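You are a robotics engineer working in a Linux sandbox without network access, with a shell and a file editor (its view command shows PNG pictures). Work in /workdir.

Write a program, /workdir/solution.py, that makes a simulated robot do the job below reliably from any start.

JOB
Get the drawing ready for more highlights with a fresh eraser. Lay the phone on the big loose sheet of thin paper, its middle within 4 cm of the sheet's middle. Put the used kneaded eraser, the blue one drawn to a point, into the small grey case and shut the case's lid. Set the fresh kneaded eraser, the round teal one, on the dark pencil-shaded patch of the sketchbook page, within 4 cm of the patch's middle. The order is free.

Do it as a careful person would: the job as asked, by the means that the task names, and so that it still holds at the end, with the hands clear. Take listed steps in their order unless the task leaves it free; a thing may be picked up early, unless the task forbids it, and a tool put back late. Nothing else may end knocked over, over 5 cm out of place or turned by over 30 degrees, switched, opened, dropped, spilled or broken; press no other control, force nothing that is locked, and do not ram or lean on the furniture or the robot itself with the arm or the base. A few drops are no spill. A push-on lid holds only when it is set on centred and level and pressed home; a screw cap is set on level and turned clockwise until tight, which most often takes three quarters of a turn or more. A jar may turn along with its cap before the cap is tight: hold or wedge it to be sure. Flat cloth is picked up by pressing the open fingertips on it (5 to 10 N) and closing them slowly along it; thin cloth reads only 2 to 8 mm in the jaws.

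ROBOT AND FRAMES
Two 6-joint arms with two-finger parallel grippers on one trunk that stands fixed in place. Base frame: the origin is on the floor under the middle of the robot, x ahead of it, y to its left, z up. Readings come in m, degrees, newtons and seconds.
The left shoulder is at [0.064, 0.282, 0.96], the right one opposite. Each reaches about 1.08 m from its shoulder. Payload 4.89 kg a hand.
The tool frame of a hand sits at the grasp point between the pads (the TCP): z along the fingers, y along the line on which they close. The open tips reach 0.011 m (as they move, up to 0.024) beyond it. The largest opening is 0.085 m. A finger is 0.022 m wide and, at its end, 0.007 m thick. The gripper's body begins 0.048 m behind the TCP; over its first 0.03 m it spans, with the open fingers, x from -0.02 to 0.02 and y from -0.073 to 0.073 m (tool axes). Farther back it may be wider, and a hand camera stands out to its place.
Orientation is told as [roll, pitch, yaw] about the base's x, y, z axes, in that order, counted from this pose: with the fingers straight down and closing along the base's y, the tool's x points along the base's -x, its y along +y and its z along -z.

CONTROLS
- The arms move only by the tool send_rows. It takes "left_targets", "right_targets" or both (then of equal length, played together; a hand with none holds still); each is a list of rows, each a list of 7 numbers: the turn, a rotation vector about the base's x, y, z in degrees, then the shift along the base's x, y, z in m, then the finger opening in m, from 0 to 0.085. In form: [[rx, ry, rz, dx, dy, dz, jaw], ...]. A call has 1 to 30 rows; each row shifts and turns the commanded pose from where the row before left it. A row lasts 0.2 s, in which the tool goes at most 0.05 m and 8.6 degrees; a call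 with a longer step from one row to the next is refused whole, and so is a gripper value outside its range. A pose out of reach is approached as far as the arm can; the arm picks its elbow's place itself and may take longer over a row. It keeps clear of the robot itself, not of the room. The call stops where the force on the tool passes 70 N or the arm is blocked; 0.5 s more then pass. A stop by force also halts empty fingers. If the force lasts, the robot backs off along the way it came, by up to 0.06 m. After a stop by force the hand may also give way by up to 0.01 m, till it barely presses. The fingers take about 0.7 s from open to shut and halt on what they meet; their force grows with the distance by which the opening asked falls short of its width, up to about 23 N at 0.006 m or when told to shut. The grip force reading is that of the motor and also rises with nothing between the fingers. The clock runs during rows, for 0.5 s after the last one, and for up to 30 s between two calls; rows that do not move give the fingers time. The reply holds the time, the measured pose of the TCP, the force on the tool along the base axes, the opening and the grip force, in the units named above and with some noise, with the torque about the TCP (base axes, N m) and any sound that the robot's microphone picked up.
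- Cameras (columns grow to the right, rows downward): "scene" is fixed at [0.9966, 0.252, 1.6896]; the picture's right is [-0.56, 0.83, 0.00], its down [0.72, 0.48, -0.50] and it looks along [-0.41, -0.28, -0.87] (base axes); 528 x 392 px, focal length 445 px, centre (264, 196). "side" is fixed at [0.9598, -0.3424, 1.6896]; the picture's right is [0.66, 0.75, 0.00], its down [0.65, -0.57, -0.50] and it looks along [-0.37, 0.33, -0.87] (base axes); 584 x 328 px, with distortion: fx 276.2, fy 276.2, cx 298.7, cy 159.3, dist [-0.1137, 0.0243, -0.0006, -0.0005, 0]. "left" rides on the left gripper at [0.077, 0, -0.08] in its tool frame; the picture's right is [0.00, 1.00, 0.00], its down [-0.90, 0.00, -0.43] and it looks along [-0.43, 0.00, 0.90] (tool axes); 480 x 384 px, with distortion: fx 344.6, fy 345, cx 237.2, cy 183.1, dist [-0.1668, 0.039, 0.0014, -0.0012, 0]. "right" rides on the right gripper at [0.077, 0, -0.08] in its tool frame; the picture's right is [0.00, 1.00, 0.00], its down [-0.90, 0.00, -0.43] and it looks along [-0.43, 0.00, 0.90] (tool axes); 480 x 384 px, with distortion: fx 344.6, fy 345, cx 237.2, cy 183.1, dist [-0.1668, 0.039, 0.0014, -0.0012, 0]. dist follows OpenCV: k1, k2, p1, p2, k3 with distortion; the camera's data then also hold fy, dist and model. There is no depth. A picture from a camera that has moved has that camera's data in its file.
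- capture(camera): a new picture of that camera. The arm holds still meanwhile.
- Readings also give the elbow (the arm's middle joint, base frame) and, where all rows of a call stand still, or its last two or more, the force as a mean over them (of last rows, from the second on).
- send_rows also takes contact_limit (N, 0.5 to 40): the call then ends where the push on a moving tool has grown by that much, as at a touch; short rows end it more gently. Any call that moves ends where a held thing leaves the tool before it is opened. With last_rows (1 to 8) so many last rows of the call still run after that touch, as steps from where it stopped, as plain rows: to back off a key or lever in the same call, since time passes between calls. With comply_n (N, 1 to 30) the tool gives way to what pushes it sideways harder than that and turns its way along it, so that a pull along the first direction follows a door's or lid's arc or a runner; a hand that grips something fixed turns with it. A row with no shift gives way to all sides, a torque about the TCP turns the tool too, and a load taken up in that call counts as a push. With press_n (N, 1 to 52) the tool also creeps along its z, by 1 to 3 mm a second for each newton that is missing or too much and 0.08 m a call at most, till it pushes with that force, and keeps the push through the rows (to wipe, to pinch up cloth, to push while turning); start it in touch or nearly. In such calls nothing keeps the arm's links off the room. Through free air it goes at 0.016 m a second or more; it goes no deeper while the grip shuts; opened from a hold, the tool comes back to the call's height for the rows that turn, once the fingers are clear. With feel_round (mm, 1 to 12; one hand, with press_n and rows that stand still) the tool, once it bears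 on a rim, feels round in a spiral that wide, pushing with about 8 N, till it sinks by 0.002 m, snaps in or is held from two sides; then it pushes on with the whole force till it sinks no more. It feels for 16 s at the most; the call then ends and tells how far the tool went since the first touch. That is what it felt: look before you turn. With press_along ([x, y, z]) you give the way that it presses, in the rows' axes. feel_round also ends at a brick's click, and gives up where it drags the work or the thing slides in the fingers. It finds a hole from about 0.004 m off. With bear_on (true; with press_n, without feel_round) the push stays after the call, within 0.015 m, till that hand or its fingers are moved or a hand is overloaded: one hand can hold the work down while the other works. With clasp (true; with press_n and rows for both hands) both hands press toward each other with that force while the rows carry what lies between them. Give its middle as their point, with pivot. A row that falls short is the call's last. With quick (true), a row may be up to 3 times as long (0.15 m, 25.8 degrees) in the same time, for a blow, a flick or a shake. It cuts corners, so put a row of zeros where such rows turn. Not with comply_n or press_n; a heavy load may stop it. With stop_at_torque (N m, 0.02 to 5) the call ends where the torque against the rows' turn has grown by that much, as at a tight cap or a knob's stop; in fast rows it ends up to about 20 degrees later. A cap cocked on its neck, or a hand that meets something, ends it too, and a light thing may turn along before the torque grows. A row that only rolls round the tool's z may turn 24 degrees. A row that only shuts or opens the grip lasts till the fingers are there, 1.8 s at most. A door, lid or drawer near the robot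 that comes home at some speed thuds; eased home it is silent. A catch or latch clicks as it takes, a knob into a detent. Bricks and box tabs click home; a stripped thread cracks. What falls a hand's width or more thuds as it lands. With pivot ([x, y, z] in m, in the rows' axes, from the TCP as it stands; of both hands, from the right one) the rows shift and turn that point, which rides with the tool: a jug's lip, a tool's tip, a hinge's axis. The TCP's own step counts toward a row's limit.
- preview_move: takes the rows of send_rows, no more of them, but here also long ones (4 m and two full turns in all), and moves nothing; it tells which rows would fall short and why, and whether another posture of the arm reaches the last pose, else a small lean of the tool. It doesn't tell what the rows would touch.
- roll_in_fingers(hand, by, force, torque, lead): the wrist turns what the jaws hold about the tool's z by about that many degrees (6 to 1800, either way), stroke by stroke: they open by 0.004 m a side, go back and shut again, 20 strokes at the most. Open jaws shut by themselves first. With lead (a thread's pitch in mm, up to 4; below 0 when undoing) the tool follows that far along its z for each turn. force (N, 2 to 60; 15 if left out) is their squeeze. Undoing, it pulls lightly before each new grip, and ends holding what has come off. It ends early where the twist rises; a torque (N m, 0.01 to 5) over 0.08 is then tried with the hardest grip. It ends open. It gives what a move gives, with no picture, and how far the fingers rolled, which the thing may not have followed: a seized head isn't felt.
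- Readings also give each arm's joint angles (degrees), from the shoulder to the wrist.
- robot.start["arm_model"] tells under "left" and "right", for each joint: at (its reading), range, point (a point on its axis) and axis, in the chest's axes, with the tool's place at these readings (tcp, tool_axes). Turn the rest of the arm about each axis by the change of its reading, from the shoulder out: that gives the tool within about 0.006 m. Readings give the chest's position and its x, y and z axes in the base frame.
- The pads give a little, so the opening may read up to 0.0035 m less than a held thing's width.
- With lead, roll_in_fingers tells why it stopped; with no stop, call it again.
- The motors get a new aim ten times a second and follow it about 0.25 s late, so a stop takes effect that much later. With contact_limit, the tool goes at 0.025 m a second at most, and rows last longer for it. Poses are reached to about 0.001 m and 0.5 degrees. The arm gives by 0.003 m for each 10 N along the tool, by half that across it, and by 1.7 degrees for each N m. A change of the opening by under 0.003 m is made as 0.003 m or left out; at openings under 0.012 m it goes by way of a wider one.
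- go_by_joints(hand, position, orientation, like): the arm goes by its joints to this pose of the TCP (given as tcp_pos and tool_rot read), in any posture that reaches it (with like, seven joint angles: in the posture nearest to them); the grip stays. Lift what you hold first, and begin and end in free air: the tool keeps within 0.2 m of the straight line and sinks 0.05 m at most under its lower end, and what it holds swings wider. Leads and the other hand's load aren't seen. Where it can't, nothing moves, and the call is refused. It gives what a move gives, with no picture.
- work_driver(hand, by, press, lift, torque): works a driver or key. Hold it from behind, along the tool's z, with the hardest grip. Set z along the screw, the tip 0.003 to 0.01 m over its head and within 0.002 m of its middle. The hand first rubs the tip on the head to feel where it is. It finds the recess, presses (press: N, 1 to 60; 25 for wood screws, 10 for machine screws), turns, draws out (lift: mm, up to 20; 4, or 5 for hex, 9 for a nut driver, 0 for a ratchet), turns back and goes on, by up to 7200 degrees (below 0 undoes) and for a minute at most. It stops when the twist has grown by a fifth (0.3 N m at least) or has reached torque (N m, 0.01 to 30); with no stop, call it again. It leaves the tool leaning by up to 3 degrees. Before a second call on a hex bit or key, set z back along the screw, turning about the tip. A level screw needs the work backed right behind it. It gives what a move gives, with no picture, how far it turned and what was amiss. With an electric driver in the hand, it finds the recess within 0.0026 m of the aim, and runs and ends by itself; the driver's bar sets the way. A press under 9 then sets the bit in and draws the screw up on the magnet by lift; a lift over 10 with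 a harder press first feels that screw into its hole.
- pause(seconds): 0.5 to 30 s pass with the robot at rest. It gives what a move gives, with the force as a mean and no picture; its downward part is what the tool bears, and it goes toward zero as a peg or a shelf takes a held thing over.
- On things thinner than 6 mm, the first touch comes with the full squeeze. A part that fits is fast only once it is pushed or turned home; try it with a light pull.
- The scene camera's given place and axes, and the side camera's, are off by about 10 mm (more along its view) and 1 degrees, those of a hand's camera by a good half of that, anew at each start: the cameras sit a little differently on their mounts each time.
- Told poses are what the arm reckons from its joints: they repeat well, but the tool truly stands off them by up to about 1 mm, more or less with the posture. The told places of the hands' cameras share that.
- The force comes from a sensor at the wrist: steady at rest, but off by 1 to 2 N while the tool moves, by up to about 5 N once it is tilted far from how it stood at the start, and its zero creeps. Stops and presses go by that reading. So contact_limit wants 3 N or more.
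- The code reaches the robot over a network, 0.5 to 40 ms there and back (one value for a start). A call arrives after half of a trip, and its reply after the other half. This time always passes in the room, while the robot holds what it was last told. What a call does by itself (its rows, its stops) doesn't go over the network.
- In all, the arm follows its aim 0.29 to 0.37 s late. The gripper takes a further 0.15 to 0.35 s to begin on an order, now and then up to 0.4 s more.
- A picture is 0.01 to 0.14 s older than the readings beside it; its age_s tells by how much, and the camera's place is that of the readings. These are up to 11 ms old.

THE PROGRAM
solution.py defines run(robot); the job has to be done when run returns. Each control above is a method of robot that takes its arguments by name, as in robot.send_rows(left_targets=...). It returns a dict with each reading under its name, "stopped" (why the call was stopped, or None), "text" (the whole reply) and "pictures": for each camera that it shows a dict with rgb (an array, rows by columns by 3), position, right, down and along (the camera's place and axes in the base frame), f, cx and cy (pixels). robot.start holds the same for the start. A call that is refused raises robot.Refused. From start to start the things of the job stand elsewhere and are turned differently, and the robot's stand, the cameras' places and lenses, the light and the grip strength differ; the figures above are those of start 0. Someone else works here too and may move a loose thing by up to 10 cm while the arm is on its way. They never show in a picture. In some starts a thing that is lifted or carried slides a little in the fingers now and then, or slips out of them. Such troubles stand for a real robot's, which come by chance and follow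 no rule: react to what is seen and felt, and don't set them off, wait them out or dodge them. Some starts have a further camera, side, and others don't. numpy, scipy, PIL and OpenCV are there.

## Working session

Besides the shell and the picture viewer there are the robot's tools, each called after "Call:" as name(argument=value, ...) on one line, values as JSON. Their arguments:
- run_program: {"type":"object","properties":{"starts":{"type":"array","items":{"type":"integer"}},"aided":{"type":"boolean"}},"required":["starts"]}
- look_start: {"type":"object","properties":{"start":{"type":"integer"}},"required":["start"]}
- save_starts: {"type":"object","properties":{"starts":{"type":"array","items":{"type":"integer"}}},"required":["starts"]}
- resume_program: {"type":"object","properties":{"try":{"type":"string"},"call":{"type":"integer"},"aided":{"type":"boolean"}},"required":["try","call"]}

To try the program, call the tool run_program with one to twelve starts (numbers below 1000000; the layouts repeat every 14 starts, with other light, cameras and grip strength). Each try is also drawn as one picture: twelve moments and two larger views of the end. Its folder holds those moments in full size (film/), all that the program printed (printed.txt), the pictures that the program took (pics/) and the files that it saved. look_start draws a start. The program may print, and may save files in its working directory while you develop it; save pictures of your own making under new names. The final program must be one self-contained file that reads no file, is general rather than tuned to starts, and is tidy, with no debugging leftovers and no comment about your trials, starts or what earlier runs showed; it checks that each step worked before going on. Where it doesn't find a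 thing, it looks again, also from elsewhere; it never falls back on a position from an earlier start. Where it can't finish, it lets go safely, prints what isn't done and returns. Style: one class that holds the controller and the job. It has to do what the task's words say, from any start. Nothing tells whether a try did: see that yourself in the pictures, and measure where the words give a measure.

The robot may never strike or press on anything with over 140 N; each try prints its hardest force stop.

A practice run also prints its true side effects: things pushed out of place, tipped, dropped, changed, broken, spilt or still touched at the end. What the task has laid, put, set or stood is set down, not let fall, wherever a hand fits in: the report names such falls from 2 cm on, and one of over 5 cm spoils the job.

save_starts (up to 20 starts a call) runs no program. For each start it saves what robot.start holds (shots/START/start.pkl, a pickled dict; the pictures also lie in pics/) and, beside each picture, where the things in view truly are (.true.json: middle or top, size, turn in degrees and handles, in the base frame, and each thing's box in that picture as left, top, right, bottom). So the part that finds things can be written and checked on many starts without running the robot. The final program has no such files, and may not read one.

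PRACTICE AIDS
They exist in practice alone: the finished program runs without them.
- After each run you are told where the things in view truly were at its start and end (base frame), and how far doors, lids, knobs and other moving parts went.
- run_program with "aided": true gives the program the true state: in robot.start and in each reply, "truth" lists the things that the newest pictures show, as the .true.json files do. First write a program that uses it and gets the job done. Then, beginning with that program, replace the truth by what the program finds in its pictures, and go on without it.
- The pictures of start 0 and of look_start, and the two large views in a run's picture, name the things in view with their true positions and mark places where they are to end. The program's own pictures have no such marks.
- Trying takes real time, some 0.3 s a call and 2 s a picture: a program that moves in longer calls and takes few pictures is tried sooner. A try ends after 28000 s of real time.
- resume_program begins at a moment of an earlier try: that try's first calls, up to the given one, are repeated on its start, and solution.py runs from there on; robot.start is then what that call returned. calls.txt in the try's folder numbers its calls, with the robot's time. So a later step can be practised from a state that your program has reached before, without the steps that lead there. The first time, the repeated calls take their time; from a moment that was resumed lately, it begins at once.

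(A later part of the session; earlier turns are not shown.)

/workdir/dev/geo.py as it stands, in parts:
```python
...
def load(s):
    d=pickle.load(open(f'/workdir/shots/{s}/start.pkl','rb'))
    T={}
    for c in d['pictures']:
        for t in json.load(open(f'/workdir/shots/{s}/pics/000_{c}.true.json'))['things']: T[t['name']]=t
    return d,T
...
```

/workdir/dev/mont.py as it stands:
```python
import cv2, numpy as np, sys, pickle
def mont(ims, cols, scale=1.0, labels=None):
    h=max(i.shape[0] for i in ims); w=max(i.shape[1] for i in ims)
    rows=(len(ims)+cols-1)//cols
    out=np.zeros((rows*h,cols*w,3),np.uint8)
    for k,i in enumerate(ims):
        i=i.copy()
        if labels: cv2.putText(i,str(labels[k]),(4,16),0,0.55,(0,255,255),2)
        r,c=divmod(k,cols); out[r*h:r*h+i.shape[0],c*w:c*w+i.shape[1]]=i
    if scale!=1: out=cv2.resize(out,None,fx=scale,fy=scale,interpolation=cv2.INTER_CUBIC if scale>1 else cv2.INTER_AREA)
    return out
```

Call:
run_program(starts=[0,6,9,13,21,24], aided=true)

```text
start 0: the program ran to its end; ended at 56 s after 52 calls; force stops 0; side effects: none; picture: runs/011_start0/film.png
truly, at the start (base frame, m): mobile phone middle [0.563, -0.118, 0.771], turned -87.0 degrees; sketchbook middle [0.679, -0.126, 0.763], turned -86.0 degrees; pointed kneaded eraser middle [0.57, -0.249, 0.772]; eraser case middle [0.413, 0.1, 0.773], turned 1.0 degrees; eraser case lid middle [0.412, 0.142, 0.812], turned to 120.0 degrees (shut 0.0, open 120.0); round kneaded eraser middle [0.846, 0.178, 0.769]; headphones power key middle [0.652, 0.211, 0.831], slid to -0.0 (shut 0.0, open 0.001); plain ear cup middle [0.58, 0.199, 0.801], turned to 0.0 degrees (shut 0.0, open 95.0); folding headphones middle [0.618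, 0.212, 0.784], turned -90.0 degrees; keyed ear cup middle [0.672, 0.22, 0.8], turned to 0.0 degrees (shut 0.0, open 95.0); phone volume key middle [0.605, -0.154, 0.771], slid to -0.0 (shut 0.0, open 0.001); phone power key middle [0.577, -0.155, 0.771], slid to -0.0 (shut 0.0, open 0.001); clear wrapper middle [0.852, 0.183, 0.761], its own corners [[0.836, 0.202, 0.76], [0.827, 0.164, 0.76], [0.869, 0.165, 0.761], [0.874, 0.206, 0.762]], 100% lying open; thin paper sheet middle [0.671, -0.07, 0.765], its own corners [[0.454, 0.067, 0.764], [0.457, -0.211, 0.765], [0.895, -0.206, 0.765], [0.864, 0.071, 0.765]], 100% lying open; wooden tool tray middle [0.85, 0.53, 0.769], turned -90.0 degrees
truly, at the end (base frame, m): mobile phone middle [0.563, -0.118, 0.771], turned -87.0 degrees; sketchbook middle [0.679, -0.126, 0.763], turned -86.0 degrees; pointed kneaded eraser middle [0.57, -0.249, 0.772]; eraser case middle [0.413, 0.1, 0.773], turned 1.0 degrees; eraser case lid middle [0.412, 0.142, 0.812], turned to 120.0 degrees (shut 0.0, open 120.0); round kneaded eraser middle [0.846, 0.178, 0.769]; plain ear cup middle [0.58, 0.199, 0.801], turned to 0.0 degrees (shut 0.0, open 95.0); folding headphones middle [0.618, 0.212, 0.784], turned -90.0 degrees; keyed ear cup middle [0.672, 0.22, 0.8], turned to 0.0 degrees (shut 0.0, open 95.0); thin paper sheet middle [0.671, -0.07, 0.765], its own corners [[0.454, 0.067, 0.764], [0.457, -0.211, 0.765], [0.895, -0.206, 0.765], [0.864, 0.071, 0.765]], 100% lying open; clear wrapper middle [0.852, 0.183, 0.761], its own corners [[0.836, 0.202, 0.76], [0.827, 0.164, 0.76], [0.869, 0.165, 0.761], [0.874, 0.206, 0.762]], 100% lying open
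truly, parts that move: eraser case lid turns from 0 (shut) to 120 (open) degrees: 120 at the start, 120 to 120 on the way, 120 at the end; headphones power key slides from 0 (shut) to 1 (open) mm: -0 at the start, -0 to -0 on the way, -0 at the end; plain ear cup turns from 0 (shut) to 95 (open) degrees: 0 at the start, 0 to 0 on the way, 0 at the end; keyed ear cup turns from 0 (shut) to 95 (open) degrees: 0 at the start, 0 to 0 on the way, 0 at the end; phone volume key slides from 0 (shut) to 1 (open) mm: -0 at the start, -0 to -0 on the way, -0 at the end; phone power key slides from 0 (shut) to 1 (open) mm: -0 at the start, -0 to -0 on the way, -0 at the end
[0.1 0.1 0. ] [-0.2, 0.1, 3.3]; [0.1 0.  0.1] [0.1, -0.4, 2.8]; [ 0.1 -0.1  0. ] [0.2, 0.4, 2.8];

start 6: the program ran to its end; ended at 55 s after 52 calls; force stops 0; side effects: none; picture: runs/011_start6/film.png
truly, at the start (base frame, m): mobile phone middle [0.683, -0.009, 0.771], turned 177.0 degrees; sketchbook middle [0.661, -0.123, 0.763], turned 177.0 degrees; pointed kneaded eraser middle [0.551, 0.0, 0.772]; eraser case middle [0.25, -0.072, 0.773], turned 43.0 degrees; eraser case lid middle [0.221, -0.041, 0.812], turned to 120.0 degrees (shut 0.0, open 120.0); round kneaded eraser middle [0.846, 0.179, 0.769]; headphones power key middle [0.652, 0.211, 0.831], slid to -0.0 (shut 0.0, open 0.001); plain ear cup middle [0.58, 0.199, 0.801], turned to 0.0 degrees (shut 0.0, open 95.0); white eraser chip middle [0.616, 0.152, 0.762], turned -90.0 degrees; folding headphones middle [0.618, 0.212, 0.784], turned -90.0 degrees; keyed ear cup middle [0.672, 0.221, 0.8], turned to 0.0 degrees (shut 0.0, open 95.0); phone power key middle [0.643, -0.019, 0.771], slid to -0.0 (shut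 0.0, open 0.001); phone volume key middle [0.642, -0.046, 0.771], slid to -0.0 (shut 0.0, open 0.001); sketchbook cover middle [0.628, -0.552, 0.755], turned to -2.0 degrees (shut 180.0, open 0.0); thin paper sheet middle [0.717, -0.122, 0.765], its own corners [[0.879, 0.078, 0.764], [0.603, 0.108, 0.765], [0.555, -0.328, 0.765], [0.834, -0.33, 0.765]], 100% lying open; clear wrapper middle [0.852, 0.183, 0.761], its own corners [[0.836, 0.202, 0.76], [0.827, 0.164, 0.76], [0.869, 0.165, 0.761], [0.873, 0.206, 0.762]], 100% lying open
truly, at the end (base frame, m): mobile phone middle [0.683, -0.009, 0.771], turned 177.0 degrees; sketchbook middle [0.661, -0.123, 0.763], turned 177.0 degrees; pointed kneaded eraser middle [0.551, 0.0, 0.772]; eraser case middle [0.25, -0.072, 0.773], turned 43.0 degrees; eraser case lid middle [0.221, -0.041, 0.812], turned to 120.0 degrees (shut 0.0, open 120.0); round kneaded eraser middle [0.846, 0.179, 0.769]; plain ear cup middle [0.58, 0.199, 0.801], turned to 0.0 degrees (shut 0.0, open 95.0); folding headphones middle [0.618, 0.212, 0.784], turned -90.0 degrees
truly, parts that move: eraser case lid turns from 0 (shut) to 120 (open) degrees: 120 at the start, 120 to 120 on the way, 120 at the end; headphones power key slides from 0 (shut) to 1 (open) mm: -0 at the start, -0 to -0 on the way, -0 at the end; plain ear cup turns from 0 (shut) to 95 (open) degrees: 0 at the start, 0 to 0 on the way, 0 at the end; keyed ear cup turns from 0 (shut) to 95 (open) degrees: 0 at the start, 0 to 0 on the way, 0 at the end; phone power key slides from 0 (shut) to 1 (open) mm: -0 at the start, -0 to -0 on the way, -0 at the end; phone volume key slides from 0 (shut) to 1 (open) mm: -0 at the start, -0 to -0 on the way, -0 at the end; sketchbook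 cover turns from 180 (shut) to 0 (open) degrees: -2 at the start, -2 to -2 on the way, -2 at the end
[-0.2 -0.6 -0.5] [0.0, 0.2, -93.1]; [0.6 0.3 0.5] [0.0, -0.6, -93.1]; [-0.9  0.  -0.7] [0.0, 0.2, -92.6];

start 9: the program ran to its end; ended at 54 s after 52 calls; force stops 0; side effects: none; picture: runs/011_start9/film.png
truly, at the start (base frame, m): mobile phone middle [0.649, -0.034, 0.771], turned -91.0 degrees; sketchbook middle [0.764, -0.051, 0.763], turned -91.0 degrees; pointed kneaded eraser middle [0.645, -0.166, 0.772]; eraser case middle [0.281, -0.158, 0.773], turned 143.0 degrees; eraser case lid middle [0.256, -0.192, 0.812], turned to 120.0 degrees (shut 0.0, open 120.0); round kneaded eraser middle [0.846, 0.228, 0.769]; headphones power key middle [0.652, 0.261, 0.831], slid to -0.0 (shut 0.0, open 0.001); plain ear cup middle [0.58, 0.249, 0.801], turned to 0.0 degrees (shut 0.0, open 95.0); white eraser chip middle [0.616, 0.202, 0.762], turned -90.0 degrees; keyed ear cup middle [0.672, 0.27, 0.8], turned to 0.0 degrees (shut 0.0, open 95.0); folding headphones middle [0.618, 0.262, 0.784], turned -90.0 degrees; phone power key middle [0.66, -0.073, 0.771], slid to -0.0 (shut 0.0, open 0.001); phone volume key middle [0.688, -0.074, 0.771], slid to -0.0 (shut 0.0, open 0.001); thin paper sheet middle [0.76, 0.005, 0.765], its own corners [[0.555, 0.158, 0.764], [0.535, -0.118, 0.765], [0.972, -0.149, 0.765], [0.964, 0.13, 0.765]], 100% lying open; clear wrapper middle [0.852, 0.233, 0.761], its own corners [[0.836, 0.252, 0.76], [0.827, 0.214, 0.76], [0.869, 0.215, 0.761], [0.874, 0.256, 0.762]], 100% lying open
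truly, at the end (base frame, m): mobile phone middle [0.649, -0.034, 0.771], turned -91.0 degrees; sketchbook middle [0.764, -0.051, 0.763], turned -91.0 degrees; pointed kneaded eraser middle [0.645, -0.166, 0.772]; eraser case middle [0.281, -0.158, 0.773], turned 143.0 degrees; eraser case lid middle [0.256, -0.192, 0.812], turned to 120.0 degrees (shut 0.0, open 120.0); round kneaded eraser middle [0.846, 0.228, 0.769]; folding headphones middle [0.618, 0.262, 0.784], turned -90.0 degrees; plain ear cup middle [0.58, 0.249, 0.801], turned to 0.0 degrees (shut 0.0, open 95.0); keyed ear cup middle [0.672, 0.27, 0.8], turned to 0.0 degrees (shut 0.0, open 95.0)
truly, parts that move: eraser case lid turns from 0 (shut) to 120 (open) degrees: 120 at the start, 120 to 120 on the way, 120 at the end; headphones power key slides from 0 (shut) to 1 (open) mm: -0 at the start, -0 to -0 on the way, -0 at the end; plain ear cup turns from 0 (shut) to 95 (open) degrees: 0 at the start, 0 to 0 on the way, 0 at the end; keyed ear cup turns from 0 (shut) to 95 (open) degrees: 0 at the start, 0 to 0 on the way, 0 at the end; phone power key slides from 0 (shut) to 1 (open) mm: -0 at the start, -0 to -0 on the way, -0 at the end; phone volume key slides from 0 (shut) to 1 (open) mm: -0 at the start, -0 to -0 on the way, -0 at the end
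[ 0.3  0.8 -0.2] [0.2, -0.1, -1.0]; [ 0.4 -0.5  0.1] [0.2, -0.1, -1.0]; [ 0.5 -0.5  0.2] [-0.3, -0.1, -1.0];

start 13: the program ran to its end; ended at 57 s after 52 calls; force stops 0; side effects: none; picture: runs/011_start13/film.png
truly, at the start (base frame, m): mobile phone middle [0.699, -0.134, 0.771], turned -91.0 degrees; sketchbook middle [0.814, -0.151, 0.763], turned -91.0 degrees; pointed kneaded eraser middle [0.695, -0.266, 0.772]; eraser case middle [0.429, -0.174, 0.773], turned -45.0 degrees; eraser case lid middle [0.459, -0.144, 0.812], turned to 120.0 degrees (shut 0.0, open 120.0); round kneaded eraser middle [0.896, 0.129, 0.769]; headphones power key middle [0.702, 0.161, 0.831], slid to -0.0 (shut 0.0, open 0.001); plain ear cup middle [0.63, 0.149, 0.801], turned to 0.0 degrees (shut 0.0, open 95.0); white eraser chip middle [0.666, 0.102, 0.762], turned -90.0 degrees; keyed ear cup middle [0.722, 0.171, 0.8], turned to 0.0 degrees (shut 0.0, open 95.0); folding headphones middle [0.668, 0.162, 0.784], turned -90.0 degrees; thin paper sheet middle [0.81, -0.095, 0.765], its own corners [[0.604, 0.059, 0.764], [0.585, -0.218, 0.765], [1.022, -0.249, 0.765], [1.014, 0.03, 0.765]], 100% lying open; clear wrapper middle [0.902, 0.133, 0.761], its own corners [[0.886, 0.152, 0.76], [0.877, 0.114, 0.76], [0.919, 0.115, 0.761], [0.923, 0.156, 0.762]], 100% lying open; plain wooden pencil middle [0.939, 0.074, 0.763], turned 175.0 degrees
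truly, at the end (base frame, m): mobile phone middle [0.699, -0.134, 0.771], turned -91.0 degrees; sketchbook middle [0.814, -0.151, 0.763], turned -91.0 degrees; pointed kneaded eraser middle [0.695, -0.266, 0.772]; eraser case middle [0.429, -0.174, 0.773], turned -45.0 degrees; eraser case lid middle [0.459, -0.144, 0.812], turned to 120.0 degrees (shut 0.0, open 120.0); round kneaded eraser middle [0.896, 0.129, 0.769]; plain ear cup middle [0.63, 0.149, 0.801], turned to 0.0 degrees (shut 0.0, open 95.0); thin paper sheet middle [0.81, -0.095, 0.765], its own corners [[0.604, 0.059, 0.764], [0.585, -0.218, 0.765], [1.022, -0.249, 0.765], [1.014, 0.03, 0.765]], 100% lying open; folding headphones middle [0.668, 0.162, 0.784], turned -90.0 degrees
truly, parts that move: eraser case lid turns from 0 (shut) to 120 (open) degrees: 120 at the start, 120 to 120 on the way, 120 at the end; headphones power key slides from 0 (shut) to 1 (open) mm: -0 at the start, -0 to -0 on the way, -0 at the end; plain ear cup turns from 0 (shut) to 95 (open) degrees: 0 at the start, 0 to 0 on the way, 0 at the end; keyed ear cup turns from 0 (shut) to 95 (open) degrees: 0 at the start, 0 to 0 on the way, 0 at the end; phone power key slides from 0 (shut) to 1 (open) mm: -0 at the start, -0 to -0 on the way, -0 at the end; phone volume key slides from 0 (shut) to 1 (open) mm: -0 at the start, -0 to -0 on the way, -0 at the end
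short left [0.90460574 0.129      0.86963449] 0.036806323955333786
[ 0.4 -0.2 -0.4] [0.2, 0.1, -1.0]; [-0.4  0.5  0.6] [-0.2, -0.3, -1.1]; [ 0.3 -0.1 -0.3] [0.2, 0.1, -1.0];

start 21: the program ran to its end; ended at 57 s after 52 calls; force stops 0; side effects: none; picture: runs/011_start21/film.png
truly, at the start (base frame, m): mobile phone middle [0.699, -0.084, 0.771], turned -91.0 degrees; sketchbook middle [0.814, -0.101, 0.763], turned -91.0 degrees; pointed kneaded eraser middle [0.695, -0.216, 0.772]; eraser case middle [0.352, 0.109, 0.773], turned -159.0 degrees; eraser case lid middle [0.367, 0.07, 0.812], turned to 120.0 degrees (shut 0.0, open 120.0); round kneaded eraser middle [0.896, 0.179, 0.769]; plain ear cup middle [0.63, 0.199, 0.801], turned to 0.0 degrees (shut 0.0, open 95.0); headphones power key middle [0.702, 0.211, 0.831], slid to -0.0 (shut 0.0, open 0.001); folding headphones middle [0.668, 0.212, 0.784], turned -90.0 degrees; white eraser chip middle [0.666, 0.152, 0.762], turned -90.0 degrees; keyed ear cup middle [0.722, 0.221, 0.8], turned to 0.0 degrees (shut 0.0, open 95.0); thin paper sheet middle [0.81, -0.045, 0.765], its own corners [[0.604, 0.109, 0.764], [0.585, -0.168, 0.765], [1.022, -0.199, 0.765], [1.014, 0.08, 0.765]], 100% lying open; clear wrapper middle [0.902, 0.183, 0.761], its own corners [[0.886, 0.202, 0.76], [0.877, 0.164, 0.76], [0.919, 0.165, 0.761], [0.923, 0.206, 0.762]], 100% lying open
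truly, at the end (base frame, m): mobile phone middle [0.699, -0.084, 0.771], turned -91.0 degrees; sketchbook middle [0.814, -0.101, 0.763], turned -91.0 degrees; pointed kneaded eraser middle [0.695, -0.216, 0.772]; eraser case middle [0.305, 0.052, 0.773], turned -119.0 degrees; eraser case lid middle [0.342, 0.031, 0.812], turned to 120.0 degrees (shut 0.0, open 120.0); round kneaded eraser middle [0.896, 0.179, 0.769]; plain ear cup middle [0.63, 0.199, 0.801], turned to 0.0 degrees (shut 0.0, open 95.0); folding headphones middle [0.668, 0.212, 0.784], turned -90.0 degrees; keyed ear cup middle [0.722, 0.221, 0.8], turned to 0.0 degrees (shut 0.0, open 95.0)
truly, parts that move: eraser case lid turns from 0 (shut) to 120 (open) degrees: 120 at the start, 120 to 120 on the way, 120 at the end; plain ear cup turns from 0 (shut) to 95 (open) degrees: 0 at the start, 0 to 0 on the way, 0 at the end; headphones power key slides from 0 (shut) to 1 (open) mm: -0 at the start, -0 to -0 on the way, -0 at the end; keyed ear cup turns from 0 (shut) to 95 (open) degrees: 0 at the start, 0 to 0 on the way, 0 at the end; phone power key slides from 0 (shut) to 1 (open) mm: -0 at the start, -0 to -0 on the way, -0 at the end; phone volume key slides from 0 (shut) to 1 (open) mm: -0 at the start, -0 to -0 on the way, -0 at the end
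short left [0.90460574 0.179      0.86963449] 0.014825013320912208
[0.7 0.1 0.4] [0.2, 0.0, -1.0]; [-0.4 -0.1 -0.8] [-0.3, 0.3, -1.0]; [0.2 0.6 0.4] [0.2, 0.0, -1.0];

start 24: the program ran to its end; ended at 57 s after 52 calls; force stops 0; side effects: none; picture: runs/011_start24/film.png
truly, at the start (base frame, m): mobile phone middle [0.699, -0.084, 0.771], turned -91.0 degrees; sketchbook middle [0.814, -0.101, 0.763], turned -91.0 degrees; pointed kneaded eraser middle [0.695, -0.216, 0.772]; eraser case middle [0.456, 0.223, 0.773], turned -174.0 degrees; eraser case lid middle [0.461, 0.181, 0.812], turned to 120.0 degrees (shut 0.0, open 120.0); round kneaded eraser middle [0.896, 0.178, 0.769]; phone power key middle [0.71, -0.123, 0.771], slid to -0.0 (shut 0.0, open 0.001); phone volume key middle [0.738, -0.124, 0.771], slid to -0.0 (shut 0.0, open 0.001); plain ear cup middle [0.63, 0.199, 0.801], turned to 0.0 degrees (shut 0.0, open 95.0); folding headphones middle [0.668, 0.212, 0.784], turned -90.0 degrees; keyed ear cup middle [0.722, 0.22, 0.8], turned to 0.0 degrees (shut 0.0, open 95.0); thin paper sheet middle [0.81, -0.045, 0.765], its own corners [[0.605, 0.108, 0.764], [0.585, -0.168, 0.765], [1.022, -0.199, 0.765], [1.014, 0.08, 0.765]], 100% lying open
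truly, at the end (base frame, m): mobile phone middle [0.699, -0.084, 0.771], turned -91.0 degrees; sketchbook middle [0.814, -0.101, 0.763], turned -91.0 degrees; pointed kneaded eraser middle [0.695, -0.216, 0.772]; eraser case middle [0.456, 0.223, 0.773], turned -174.0 degrees; eraser case lid middle [0.461, 0.181, 0.812], turned to 120.0 degrees (shut 0.0, open 120.0); round kneaded eraser middle [0.896, 0.178, 0.769]; plain ear cup middle [0.63, 0.199, 0.801], turned to 0.0 degrees (shut 0.0, open 95.0); folding headphones middle [0.668, 0.212, 0.784], turned -90.0 degrees; keyed ear cup middle [0.722, 0.22, 0.8], turned to 0.0 degrees (shut 0.0, open 95.0); thin paper sheet middle [0.81, -0.045, 0.765], its own corners [[0.605, 0.108, 0.764], [0.585, -0.168, 0.765], [1.022, -0.199, 0.765], [1.014, 0.08, 0.765]], 100% lying open
truly, parts that move: eraser case lid turns from 0 (shut) to 120 (open) degrees: 120 at the start, 120 to 120 on the way, 120 at the end; phone power key slides from 0 (shut) to 1 (open) mm: -0 at the start, -0 to -0 on the way, -0 at the end; phone volume key slides from 0 (shut) to 1 (open) mm: -0 at the start, -0 to -0 on the way, -0 at the end; plain ear cup turns from 0 (shut) to 95 (open) degrees: 0 at the start, 0 to 0 on the way, 0 at the end; keyed ear cup turns from 0 (shut) to 95 (open) degrees: 0 at the start, 0 to 0 on the way, 0 at the end
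short left [0.90460574 0.178      0.86963449] 0.015104569807695114
[-0.9 -0.5  0.1] [0.4, 0.2, -0.6]; [0.4 0.1 0. ] [0.0, -0.4, -1.2]; [0.5 0.6 0.4] [-0.1, 0.1, -1.2];
```

```bash
cd /workdir; ls runs runs/010*
```

```text
runs:
002_start5
003_start6
004_start5
005_start5
006_start5
007_start5
008_start19
009_start33
011_start0
011_start13
011_start21
011_start24
011_start6
011_start9ls: cannot access 'runs/010*': No such file or directory
```

```bash
cd /workdir; mkdir -p data; for s in 0 6 9 13 21 24; do cp runs/011_start$s/views.pkl data/v$s.pkl; done
cat > dev/p1.py <<'E'
import numpy as np, cv2, pickle, time
from scipy.optimize import least_squares
from scipy.spatial.transform import Rotation
class P:
    def __init__(self):
        self.mount={'left':np.zeros(6),'right':np.zeros(6)}; self.table=0.76
    def make_view(self,hand,picture):
        rgb=picture['rgb'].astype(np.float32)
        return dict(hand=hand,rgb=rgb,place=np.array(picture['position'],float),
            axes=Rotation.from_matrix(np.array([picture[k] for k in ('right','down','along')],float).T).as_matrix(),
            K=np.array([[picture['f'],0,picture['cx']],[0,picture.get('fy',picture['f']),picture['cy']],[0,0,1.0]]),
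            dist=np.array(picture.get('dist',np.zeros(5)),float),tag=picture.get('tag'),tcp=picture.get('tcp'),w=picture.get('w'))
    def camera(self,view,mount=None):
        mount=self.mount[view['hand']] if mount is None else mount
        return view['place']+view['axes']@mount[3:], view['axes']@Rotation.from_rotvec(mount[:3]).as_matrix()
    def project(self,view,points):
        place,axes=self.camera(view)
        local=(np.asarray(points)-place)@axes
        depth=np.maximum(local[...,2],1e-3)
        x,y=np.clip(local[...,0]/depth,-2,2),np.clip(local[...,1]/depth,-2,2)
        k1,k2,p1,p2,k3=view['dist']; r2=x*x+y*y
        gain=1+r2*(k1+r2*(k2+r2*k3))
        u=x*gain+2*p1*x*y+p2*(r2+2*x*x); v=y*gain+p1*(r2+2*y*y)+2*p2*x*y
        K=view['K']
        return np.stack([K[0,0]*u+K[0,2],K[1,1]*v+K[1,2]],-1)
    def rays(self,view,pixels):
        flat=cv2.undistortPointsIter(np.asarray(pixels,float).reshape(-1,1,2),view['K'],view['dist'],None,None,(cv2.TERM_CRITERIA_COUNT,20,0)).reshape(-1,2)
        return np.c_[flat,np.ones(len(flat))]
    def on_plane(self,view,pixels,height):
        place,axes=self.camera(view); d=self.rays(view,pixels)@axes.T
        return place+d*((height-place[2])/d[:,2])[:,None]
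    def plan_view(self,view,image,centre,half,res,height,fill=0):
        steps=np.arange(-round(half/res),round(half/res)+1)*res
        X,Y=np.meshgrid(centre[0]+steps,centre[1]+steps)
        uv=self.project(view,np.stack([X,Y,np.full_like(X,height)],-1)).astype(np.float32)
        return cv2.remap(image,uv[...,0],uv[...,1],cv2.INTER_LINEAR,borderValue=fill)
    def calibrate(self,views,centre,verbose=False):
        hand=views[0]['hand']; res=0.001; half=0.26; size=14; 
        layers=[]
        for v in views:
            rgb=cv2.GaussianBlur(v['rgb'],(0,0),0.7)
            log=np.log(rgb[...,1]+0.5*rgb[...,0]+8)
            cloth=((rgb[...,2]<0.55*rgb[...,0])&(rgb[...,0]>25)&(rgb[...,0]>0.95*rgb[...,1])).astype(np.float32)
            layers.append(np.dstack([log,cloth]))
        matches=[]
        def match(i,j,reach):
            maps=[]
            for k in (i,j):
                m=self.plan_view(views[k],layers[k],centre,half,res,self.table)
                maps.append((cv2.GaussianBlur(m[...,0],(0,0),1.0)-cv2.GaussianBlur(m[...,0],(0,0),4),cv2.blur(m[...,1],(2*size+9,2*size+9))))
            (a,ma),(b,mb)=maps; n=len(a); edge=size+reach+1; found=[]
            for r in range(edge,n-edge,20):
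                for c in range(edge,n-edge,20):
                    if min(ma[r,c],mb[r,c])<0.9: continue
                    s=cv2.matchTemplate(b[r-size-reach:r+size+reach+1,c-size-reach:c+size+reach+1],a[r-size:r+size+1,c-size:c+size+1],cv2.TM_CCOEFF_NORMED)
                    y,x=np.unravel_index(s.argmax(),s.shape)
                    if s[y,x]<0.8 or not (0<y<2*reach and 0<x<2*reach): continue
                    hx=s[y,x-1]-2*s[y,x]+s[y,x+1]; hy=s[y-1,x]-2*s[y,x]+s[y+1,x]; hxy=(s[y+1,x+1]+s[y-1,x-1]-s[y+1,x-1]-s[y-1,x+1])/4
                    H=np.array([[hx,hxy],[hxy,hy]])
                    if np.linalg.eigvalsh(H)[1]>-0.03: continue
                    d=-np.linalg.solve(H,[(s[y,x+1]-s[y,x-1])/2,(s[y+1,x]-s[y-1,x])/2])
                    found.append([c,r,c+x-reach+d[0],r+y-reach+d[1]])
            if len(found)<8: return None
            f=(np.array(found)-n//2)*res+np.tile(centre[:2],2); z=np.full((len(f),1),self.table)
            return i,j,self.rays(views[i],self.project(views[i],np.c_[f[:,:2],z])),self.rays(views[j],self.project(views[j],np.c_[f[:,2:],z]))
        def gaps(x):
            cams=[self.camera(v,x[:6]) for v in views]; out=[]
            for i,j,ri,rj in matches:
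                ends=[]
                for k,r in ((i,ri),(j,rj)):
                    d=r@cams[k][1].T; ends.append(cams[k][0][:2]+d[:,:2]*((x[6]-cams[k][0][2])/d[:,2])[:,None])
                out.append((ends[0]-ends[1]).ravel())
            return np.concatenate(out)
        def solve():
            prior=np.array([0.01]*3+[0.006]*3+[0.02])
            r=least_squares(lambda x:np.r_[gaps(x)/0.0003,(x-np.r_[np.zeros(6),0.76])/prior],np.r_[self.mount[hand],self.table],loss='soft_l1',x_scale=prior)
            self.mount[hand]=r.x[:6]; self.table=r.x[6]
            if verbose: print('   ',sum(len(m[2]) for m in matches),np.round(np.degrees(r.x[:3]),2),np.round(r.x[3:]*1000,1),'med',round(np.median(abs(gaps(r.x)))*1000,3))
            return r.x
        for j in range(1,len(views)):
            matches+= [m for m in (match(i,j,6) for i in range(j)) if m]
            if matches: solve()
        matches=[m for m in (match(i,j,3) for j in range(len(views)) for i in range(j)) if m]
        x=solve()
        return sum(len(m[2]) for m in matches),np.median(abs(gaps(x)))
def data(s):
    V,T=pickle.load(open(f'/workdir/data/v{s}.pkl','rb')); p=P()
    return p,[p.make_view(v['hand'],v) for v in V],T
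if __name__=='__main__':
    out={}
    for s in (0,6,9,13,21,24):
        p,V,T=data(s)
        for h,c in (('right',[0.42,-0.10]),('left',[0.42,0.42])):
            t=time.time(); p.table=0.76
            r=p.calibrate([v for v in V if v['hand']==h and v['tag']=='cal'],np.array(c),verbose=(s==0))
            print(s,h,r[0],round(r[1]*1000,3),np.round(np.degrees(p.mount[h][:3]),2),np.round(p.mount[h][3:]*1000,1),round(p.table,4),round(time.time()-t,1))
        out[s]=p.mount
    pickle.dump(out,open('/workdir/data/mounts.pkl','wb'))
E
python3 dev/p1.py
```

```text
    160 [ 0.41 -0.46 -0.14] [  2.8   0.9   1.1 770.5] med 0.023
    398 [ 0.49 -0.25 -1.03] [  1.3  -1.2  11.7 760.4] med 0.06
    742 [ 0.58 -0.46 -0.65] [  2.9  -1.5  10.7 759. ] med 0.074
    1217 [ 0.57 -0.43 -0.73] [  2.8  -1.6   8.7 758.9] med 0.07
    1810 [ 0.54 -0.46 -0.76] [  3.   -1.8   8.7 758.8] med 0.082
    1913 [ 0.54 -0.45 -0.75] [  2.9  -1.8   9.  758.8] med 0.084
0 right 1913 0.084 [ 0.54 -0.45 -0.75] [ 2.9 -1.8  9. ] 0.7588 3.9
    288 [-0.48  0.18  0.17] [  0.8  10.5   3.  779.8] med 0.056
    449 [-1.4  -0.19  0.28] [  2.1   6.  143.7 773.1] med 0.16
    515 [-1.7  -0.26  0.64] [  2.3   4.6 153.5 771.7] med 0.259
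    515 [-1.7  -0.26  0.64] [  2.3   4.6 153.5 771.7] med 0.259
    616 [-2.64 -0.29  0.34] [  2.2   1.7 179.8 769.4] med 0.441
    47 [-0.57 -0.74  2.25] [  7.    5.    3.2 760.4] med 0.14
0 left 47 0.14 [-0.57 -0.74  2.25] [7.  5.  3.2] 0.7604 2.5
6 right 2263 0.092 [-0.4  -0.32 -0.41] [ 4.1  3.1 -2.5] 0.7596 3.3
6 left 3431 0.139 [-0.03 -0.04  0.43] [ 3.8  1.9 -5.6] 0.7601 4.1
9 right 52 0.165 [ 0.33 -1.55  5.96] [ 13.2 -17.5  23.3] 0.7193 2.0
9 left 3421 0.122 [ 0.   -0.29 -0.63] [ 1.4 -3.8  2.4] 0.7597 3.6
13 right 2716 0.104 [ 0.64 -0.31  0.06] [ -0.5  -1.4 -14. ] 0.7596 3.6
13 left 3368 0.111 [ 0.57  0.16 -0.52] [-1.5  0.5  7. ] 0.7597 3.6
21 right 3097 0.107 [-0.14 -0.07 -0.04] [-2.   1.7  0.7] 0.7594 3.4
21 left 61 0.139 [ 0.1  -0.61  0.3 ] [ 0.1 -3.9 27.1] 0.7607 1.6
24 right 82 0.199 [-2.58 -1.55  0.36] [  0.9  -4.6 209.9] 0.765 2.3
24 left 3448 0.129 [ 0.3  -0.25  0.12] [ 3.3 -3.   2.1] 0.7596 3.9
```

```bash
cd /workdir; python3 - <<'E'
s=open('dev/p1.py').read()
s=s.replace("out.append((ends[0]-ends[1]).ravel())","out.append((ends[0]-ends[1]).ravel()*0.6/(cams[i][0][2]+cams[j][0][2]-2*x[6]))")
a=s.index("        def solve():"); b=s.index("        for j in range(1,len(views)):")
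s=s[:a]+'''        def solve():
            spread=np.array([0.01]*3+[0.006]*3+[0.01]); mean=np.r_[np.zeros(6),0.76]
            def misfit(x):
                g=gaps(x)/0.0003
                return np.r_[np.sign(g)*np.sqrt(np.log1p(g*g)/20),(x-mean)/spread]
            r=least_squares(misfit,np.r_[self.mount[hand],self.table],x_scale=spread)
            self.mount[hand]=r.x[:6]; self.table=r.x[6]
            if verbose: print('   ',sum(len(m[2]) for m in matches),np.round(np.degrees(r.x[:3]),2),np.round(r.x[3:]*1000,1),'med',round(np.median(abs(gaps(r.x)))*1000,3))
            return r.x
'''+s[b:]
open('dev/p1.py','w').write(s)
E
python3 dev/p1.py; cat > dev/t_f.py <<'E'
from p1 import *
from mont import *
M=pickle.load(open('/workdir/data/mounts.pkl','rb'))
ims=[];L=[]
for s in (0,6,9,13,21,24):
    p,V,T=data(s); p.mount=M[s]
    for h,tag in (('right','phone'),('left','round')):
        v=[v for v in V if v['tag']==tag][1]
        tp,R=v['tcp']; row=[]
        for sg in (-1,1):
            # plane x=+0.011 in the tool frame, about the tip's inner corner
            Z,Y=np.meshgrid(np.arange(0.016,0.0,-0.0001),sg*0.0425+np.arange(-0.008,0.008,0.0001),indexing='ij')
            pts=tp+np.stack([np.full_like(Y,0.011),Y,Z],-1)@R.T
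            uv=p.project(v,pts).astype(np.float32)
            o=cv2.remap(v['rgb'],uv[...,0],uv[...,1],cv2.INTER_CUBIC)[...,::-1]
            o=(255*(np.clip(o,0,255)/255.)**0.5).astype(np.uint8).copy()
            cv2.line(o,(80,0),(80,160),(0,0,255),1); cv2.line(o,(0,50),(160,50),(0,0,255),1)
            row.append(o)
        ims.append(np.hstack(row)); L.append(f'{s} {h}')
cv2.imwrite('/workdir/dev/a.png',mont(ims,4,1,L))
E
cd dev; python3 t_f.py
```

```text
    160 [ 0.33 -0.29 -0.11] [ 1.900e+00 -1.900e+00  3.000e-01  7.622e+02] med 0.042
    445 [ 0.63 -0.4  -0.72] [ 2.200e+00 -6.000e-01  5.700e+00  7.605e+02] med 0.077
    815 [ 0.62 -0.46 -0.64] [  3.   -1.3   7.8 759.1] med 0.08
    1319 [ 0.58 -0.43 -0.69] [  2.8  -1.6   8.1 758.9] med 0.075
    1914 [ 0.55 -0.46 -0.74] [  3.   -1.8   8.1 758.9] med 0.09
    1923 [ 0.54 -0.45 -0.73] [  2.9  -1.8   8.4 758.8] med 0.089
0 right 1923 0.089 [ 0.54 -0.45 -0.73] [ 2.9 -1.8  8.4] 0.7588 3.2
    288 [-0.42  0.17  0.04] [ 1.300e+00  4.900e+00 -1.000e-01  7.563e+02] med 0.053
    779 [-0.53  0.05  0.72] [  2.2   3.4   2.7 757. ] med 0.137
    1480 [-0.45  0.02  0.82] [  2.9   5.    6.  759.2] med 0.163
    2273 [-0.42  0.12  0.73] [  2.3   5.1   8.7 759.3] med 0.151
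    3319 [-0.4   0.09  0.81] [  2.5   5.2   9.4 759.4] med 0.184
    3199 [-0.41  0.09  0.82] [  2.5   5.2   9.4 759.4] med 0.182
0 left 3199 0.182 [-0.41  0.09  0.82] [2.5 5.2 9.4] 0.7594 3.9
6 right 2267 0.095 [-0.4  -0.32 -0.37] [ 4.1  3.1 -2.6] 0.7596 3.1
6 left 3438 0.137 [-0.03 -0.02  0.42] [ 3.7  1.9 -6. ] 0.7601 4.0
9 right 2763 0.228 [0.59 0.1  0.62] [  5.   -7.8 -10.7] 0.7589 3.2
9 left 3428 0.125 [ 0.01 -0.28 -0.64] [ 1.3 -3.7  2. ] 0.7597 3.7
13 right 2716 0.105 [ 0.64 -0.31  0.05] [ -0.5  -1.4 -13.7] 0.7596 3.4
13 left 3375 0.119 [ 0.57  0.16 -0.51] [-1.5  0.5  6.8] 0.7597 4.1
21 right 3104 0.112 [-0.15 -0.07 -0.05] [-2.1  1.7  0.5] 0.7594 3.1
21 left 3556 0.208 [-0.07 -0.36  0.1 ] [-1.1 -5.6 -0.8] 0.7601 3.7
24 right 3237 0.203 [ 0.22 -0.05  0.07] [-2.7  1.1  1.6] 0.7591 4.2
24 left 3450 0.133 [ 0.3  -0.24  0.12] [ 3.3 -3.   2. ] 0.7597 4.6
```

View /workdir/dev/a.png

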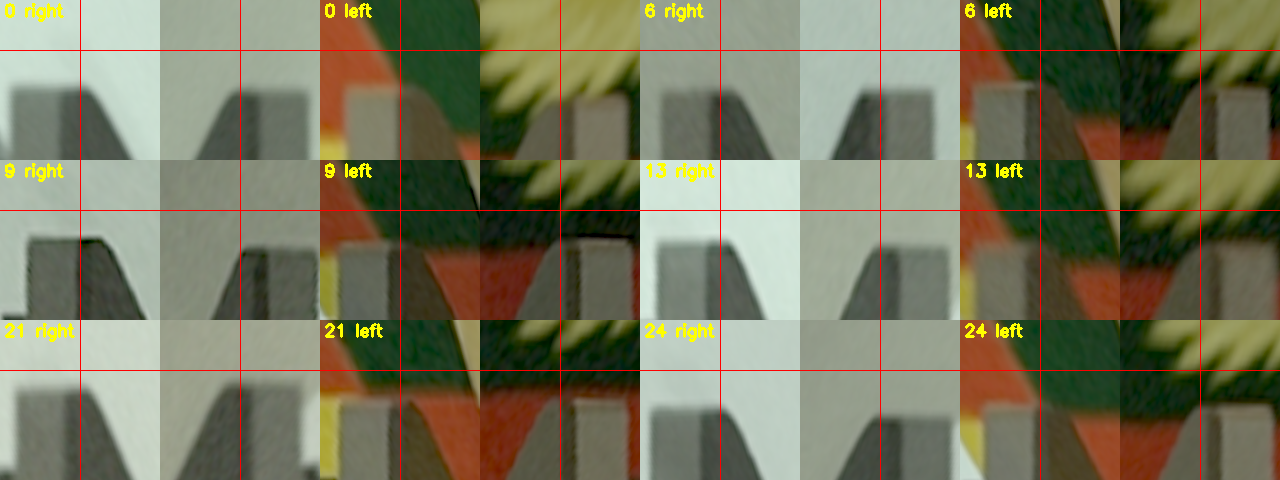

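```bash
cd /workdir/dev; cat > t_v.py <<'E'
from p1 import *
from mont import *
import sys
ims=[];L=[]
for s in (6,21):
    p,V,T=data(s)
    for v in V:
        if v['tag']!='cal': ims.append(v['rgb'][...,::-1].astype(np.uint8)); L.append(f"{s} {v['hand']} {v['tag']}")
cv2.imwrite('a.png',mont(ims,5,0.62,L))
E
python3 t_v.py
```

```text
(no output)
```

View /workdir/dev/a.png

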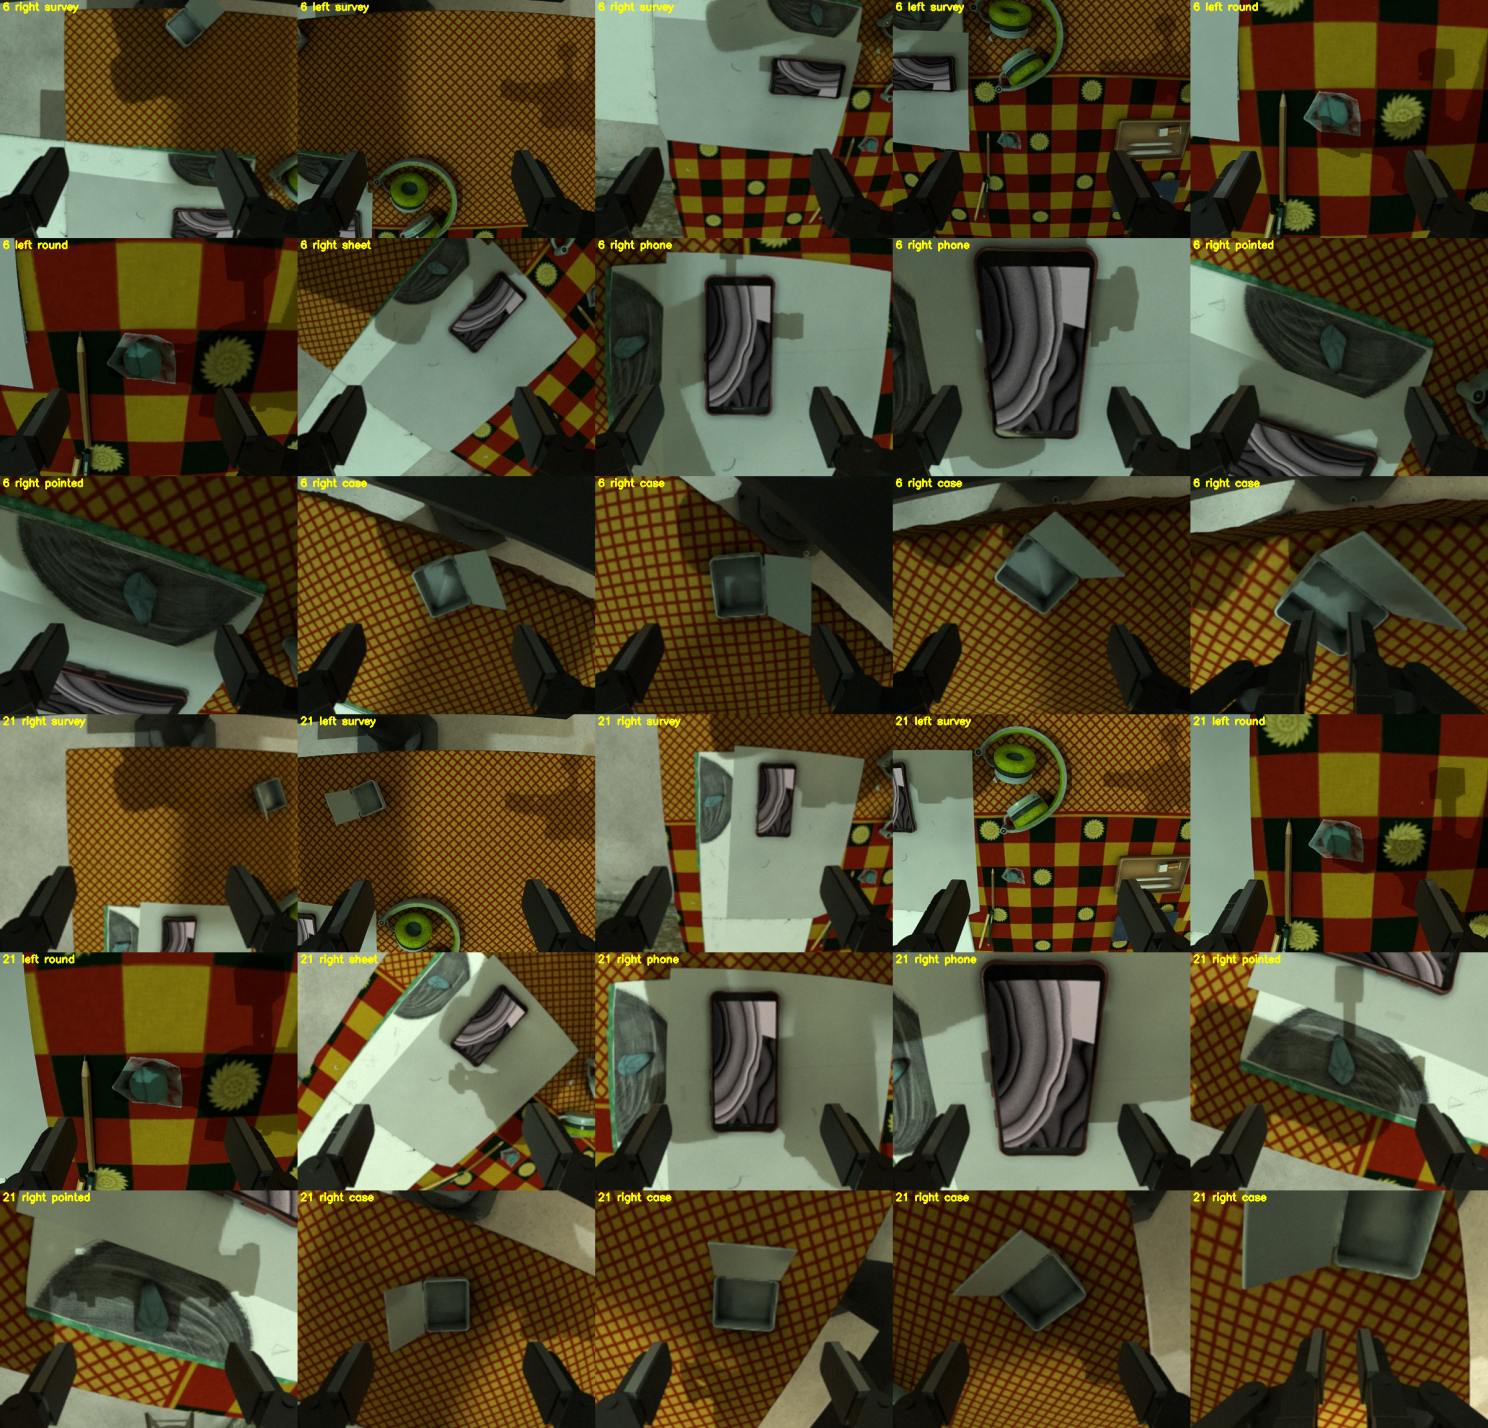

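```bash
cd /workdir/dev; cat > t_c.py <<'E'
from p1 import *
from mont import *
M=pickle.load(open('/workdir/data/mounts.pkl','rb'))
def samp(p,v,pt,r):
    g=np.array([[a,b,0] for a in np.linspace(-r,r,7) for b in np.linspace(-r,r,7)])+pt
    uv=p.project(v,g)
    if uv.min()<2 or uv[:,0].max()>477 or uv[:,1].max()>381: return None
    if ((uv[:,1]>235)&(abs(uv[:,0]-240)>70)).any(): return None
    return cv2.GaussianBlur(v['rgb'],(0,0),1)[uv[:,1].round().astype(int),uv[:,0].round().astype(int)]
plot=np.full((800,1000,3),255,np.uint8)
col=dict(sheet=(0,0,0),patch=(130,130,130),pointed=(255,0,0),round=(0,170,0),case=(0,0,255),lid=(255,0,255))
for s in (0,6,9,13,21,24):
    p,V,T=data(s); p.mount=M[s]
    c=lambda n:np.array(T[n]['centre'])
    y=np.radians(T['sketchbook']['yaw']+90); u=np.array([np.cos(y),np.sin(y),0])
    pts=dict(sheet=(c('thin paper sheet')+0.04*u,0.03),patch=(c('pointed kneaded eraser')+0.045*u-[0,0,0.007],0.01),pointed=(c('pointed kneaded eraser')+[0,0,0.005],0.005),round=(c('round kneaded eraser')+[0,0,0.005],0.006),case=(c('eraser case')+[0,0,0.005],0.012),lid=(c('eraser case lid'),0.005))
    for h in ('right','left'):
        W=[samp(p,v,*pts['sheet']) for v in V if v['hand']==h]; W=[w for w in W if w is not None]
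        W=np.vstack(W) if W else None
        line=f'{s} {h} '
        for k,(pt,r) in pts.items():
            S=[samp(p,v,pt,r) for v in V if v['hand']==h and not(s==21 and k in('case','lid'))]; S=[w for w in S if w is not None]
            if not S: continue
            S=np.vstack(S); a=np.log((S[:,1]+2)/(S[:,0]+2)); b=np.log((S[:,2]+2)/(S[:,1]+2))
            line+=f"| {k} G{np.percentile(S[:,1],10):.0f}-{np.percentile(S[:,1],90):.0f} g/r {np.percentile(a,10):.2f}..{np.percentile(a,90):.2f} b/g {np.percentile(b,10):.2f}..{np.percentile(b,90):.2f} "
            for x,yv in zip(a,b): cv2.circle(plot,(int(200+x*900),int(300-yv*900)),1,col[k],-1)
        print(line)
for k in range(-2,9): cv2.putText(plot,f'{k/10}',(200+90*k,790),0,0.4,(0,0,0))
for k in range(-5,4): cv2.putText(plot,f'{k/10}',(2,300-90*k),0,0.4,(0,0,0))
cv2.imwrite('a.png',plot[100:])
E
python3 t_c.py
```

```text
0 right | sheet G189-219 g/r 0.16..0.17 b/g -0.14..-0.13 | patch G44-128 g/r 0.16..0.22 b/g -0.27..-0.13 | pointed G67-157 g/r 0.41..0.48 b/g -0.18..-0.05 | case G39-66 g/r 0.23..0.27 b/g -0.24..-0.21 | lid G88-101 g/r 0.22..0.23 b/g -0.23..-0.22 
0 left | round G67-127 g/r 0.50..0.57 b/g -0.30..-0.18 | case G57-74 g/r 0.16..0.20 b/g -0.25..-0.20 | lid G102-123 g/r 0.17..0.19 b/g -0.22..-0.21 
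6 right | sheet G146-151 g/r 0.17..0.18 b/g -0.12..-0.11 | patch G26-44 g/r 0.12..0.18 b/g -0.32..-0.24 | pointed G44-60 g/r 0.39..0.45 b/g -0.20..-0.15 | case G41-102 g/r 0.20..0.26 b/g -0.24..-0.11 | lid G67-95 g/r 0.19..0.21 b/g -0.23..-0.20 
6 left | pointed G45-51 g/r 0.41..0.47 b/g -0.18..-0.14 | round G46-96 g/r 0.58..0.65 b/g -0.28..-0.15 
9 right | sheet G94-147 g/r 0.10..0.15 b/g -0.27..-0.16 | patch G30-82 g/r 0.11..0.19 b/g -0.33..-0.15 | pointed G47-101 g/r 0.38..0.46 b/g -0.22..-0.08 | case G30-109 g/r 0.19..0.25 b/g -0.30..-0.13 | lid G53-110 g/r 0.12..0.22 b/g -0.29..-0.16 
9 left | sheet G152-155 g/r 0.23..0.23 b/g -0.08..-0.07 | round G44-93 g/r 0.63..0.68 b/g -0.24..-0.11 
13 right | sheet G147-214 g/r 0.14..0.17 b/g -0.22..-0.12 | patch G43-124 g/r 0.13..0.22 b/g -0.26..-0.12 | pointed G64-154 g/r 0.40..0.48 b/g -0.18..-0.04 | case G67-197 g/r 0.22..0.27 b/g -0.21..-0.09 | lid G100-141 g/r 0.21..0.24 b/g -0.21..-0.15 
13 left | round G50-95 g/r 0.52..0.59 b/g -0.31..-0.18 
21 right | sheet G133-195 g/r 0.07..0.10 b/g -0.26..-0.15 | patch G39-114 g/r 0.06..0.15 b/g -0.31..-0.15 | pointed G58-135 g/r 0.33..0.42 b/g -0.22..-0.08 
21 left | round G51-115 g/r 0.52..0.59 b/g -0.32..-0.19 
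24 right | sheet G129-190 g/r 0.12..0.14 b/g -0.22..-0.12 | patch G42-114 g/r 0.12..0.19 b/g -0.26..-0.12 | pointed G60-144 g/r 0.38..0.46 b/g -0.17..-0.04 | case G43-83 g/r 0.14..0.23 b/g -0.24..-0.19 | lid G73-101 g/r 0.08..0.13 b/g -0.28..-0.21 
24 left | round G59-113 g/r 0.53..0.60 b/g -0.28..-0.15 | case G92-146 g/r 0.22..0.25 b/g -0.15..-0.08 | lid G118-120 g/r 0.14..0.14 b/g -0.21..-0.20 
```

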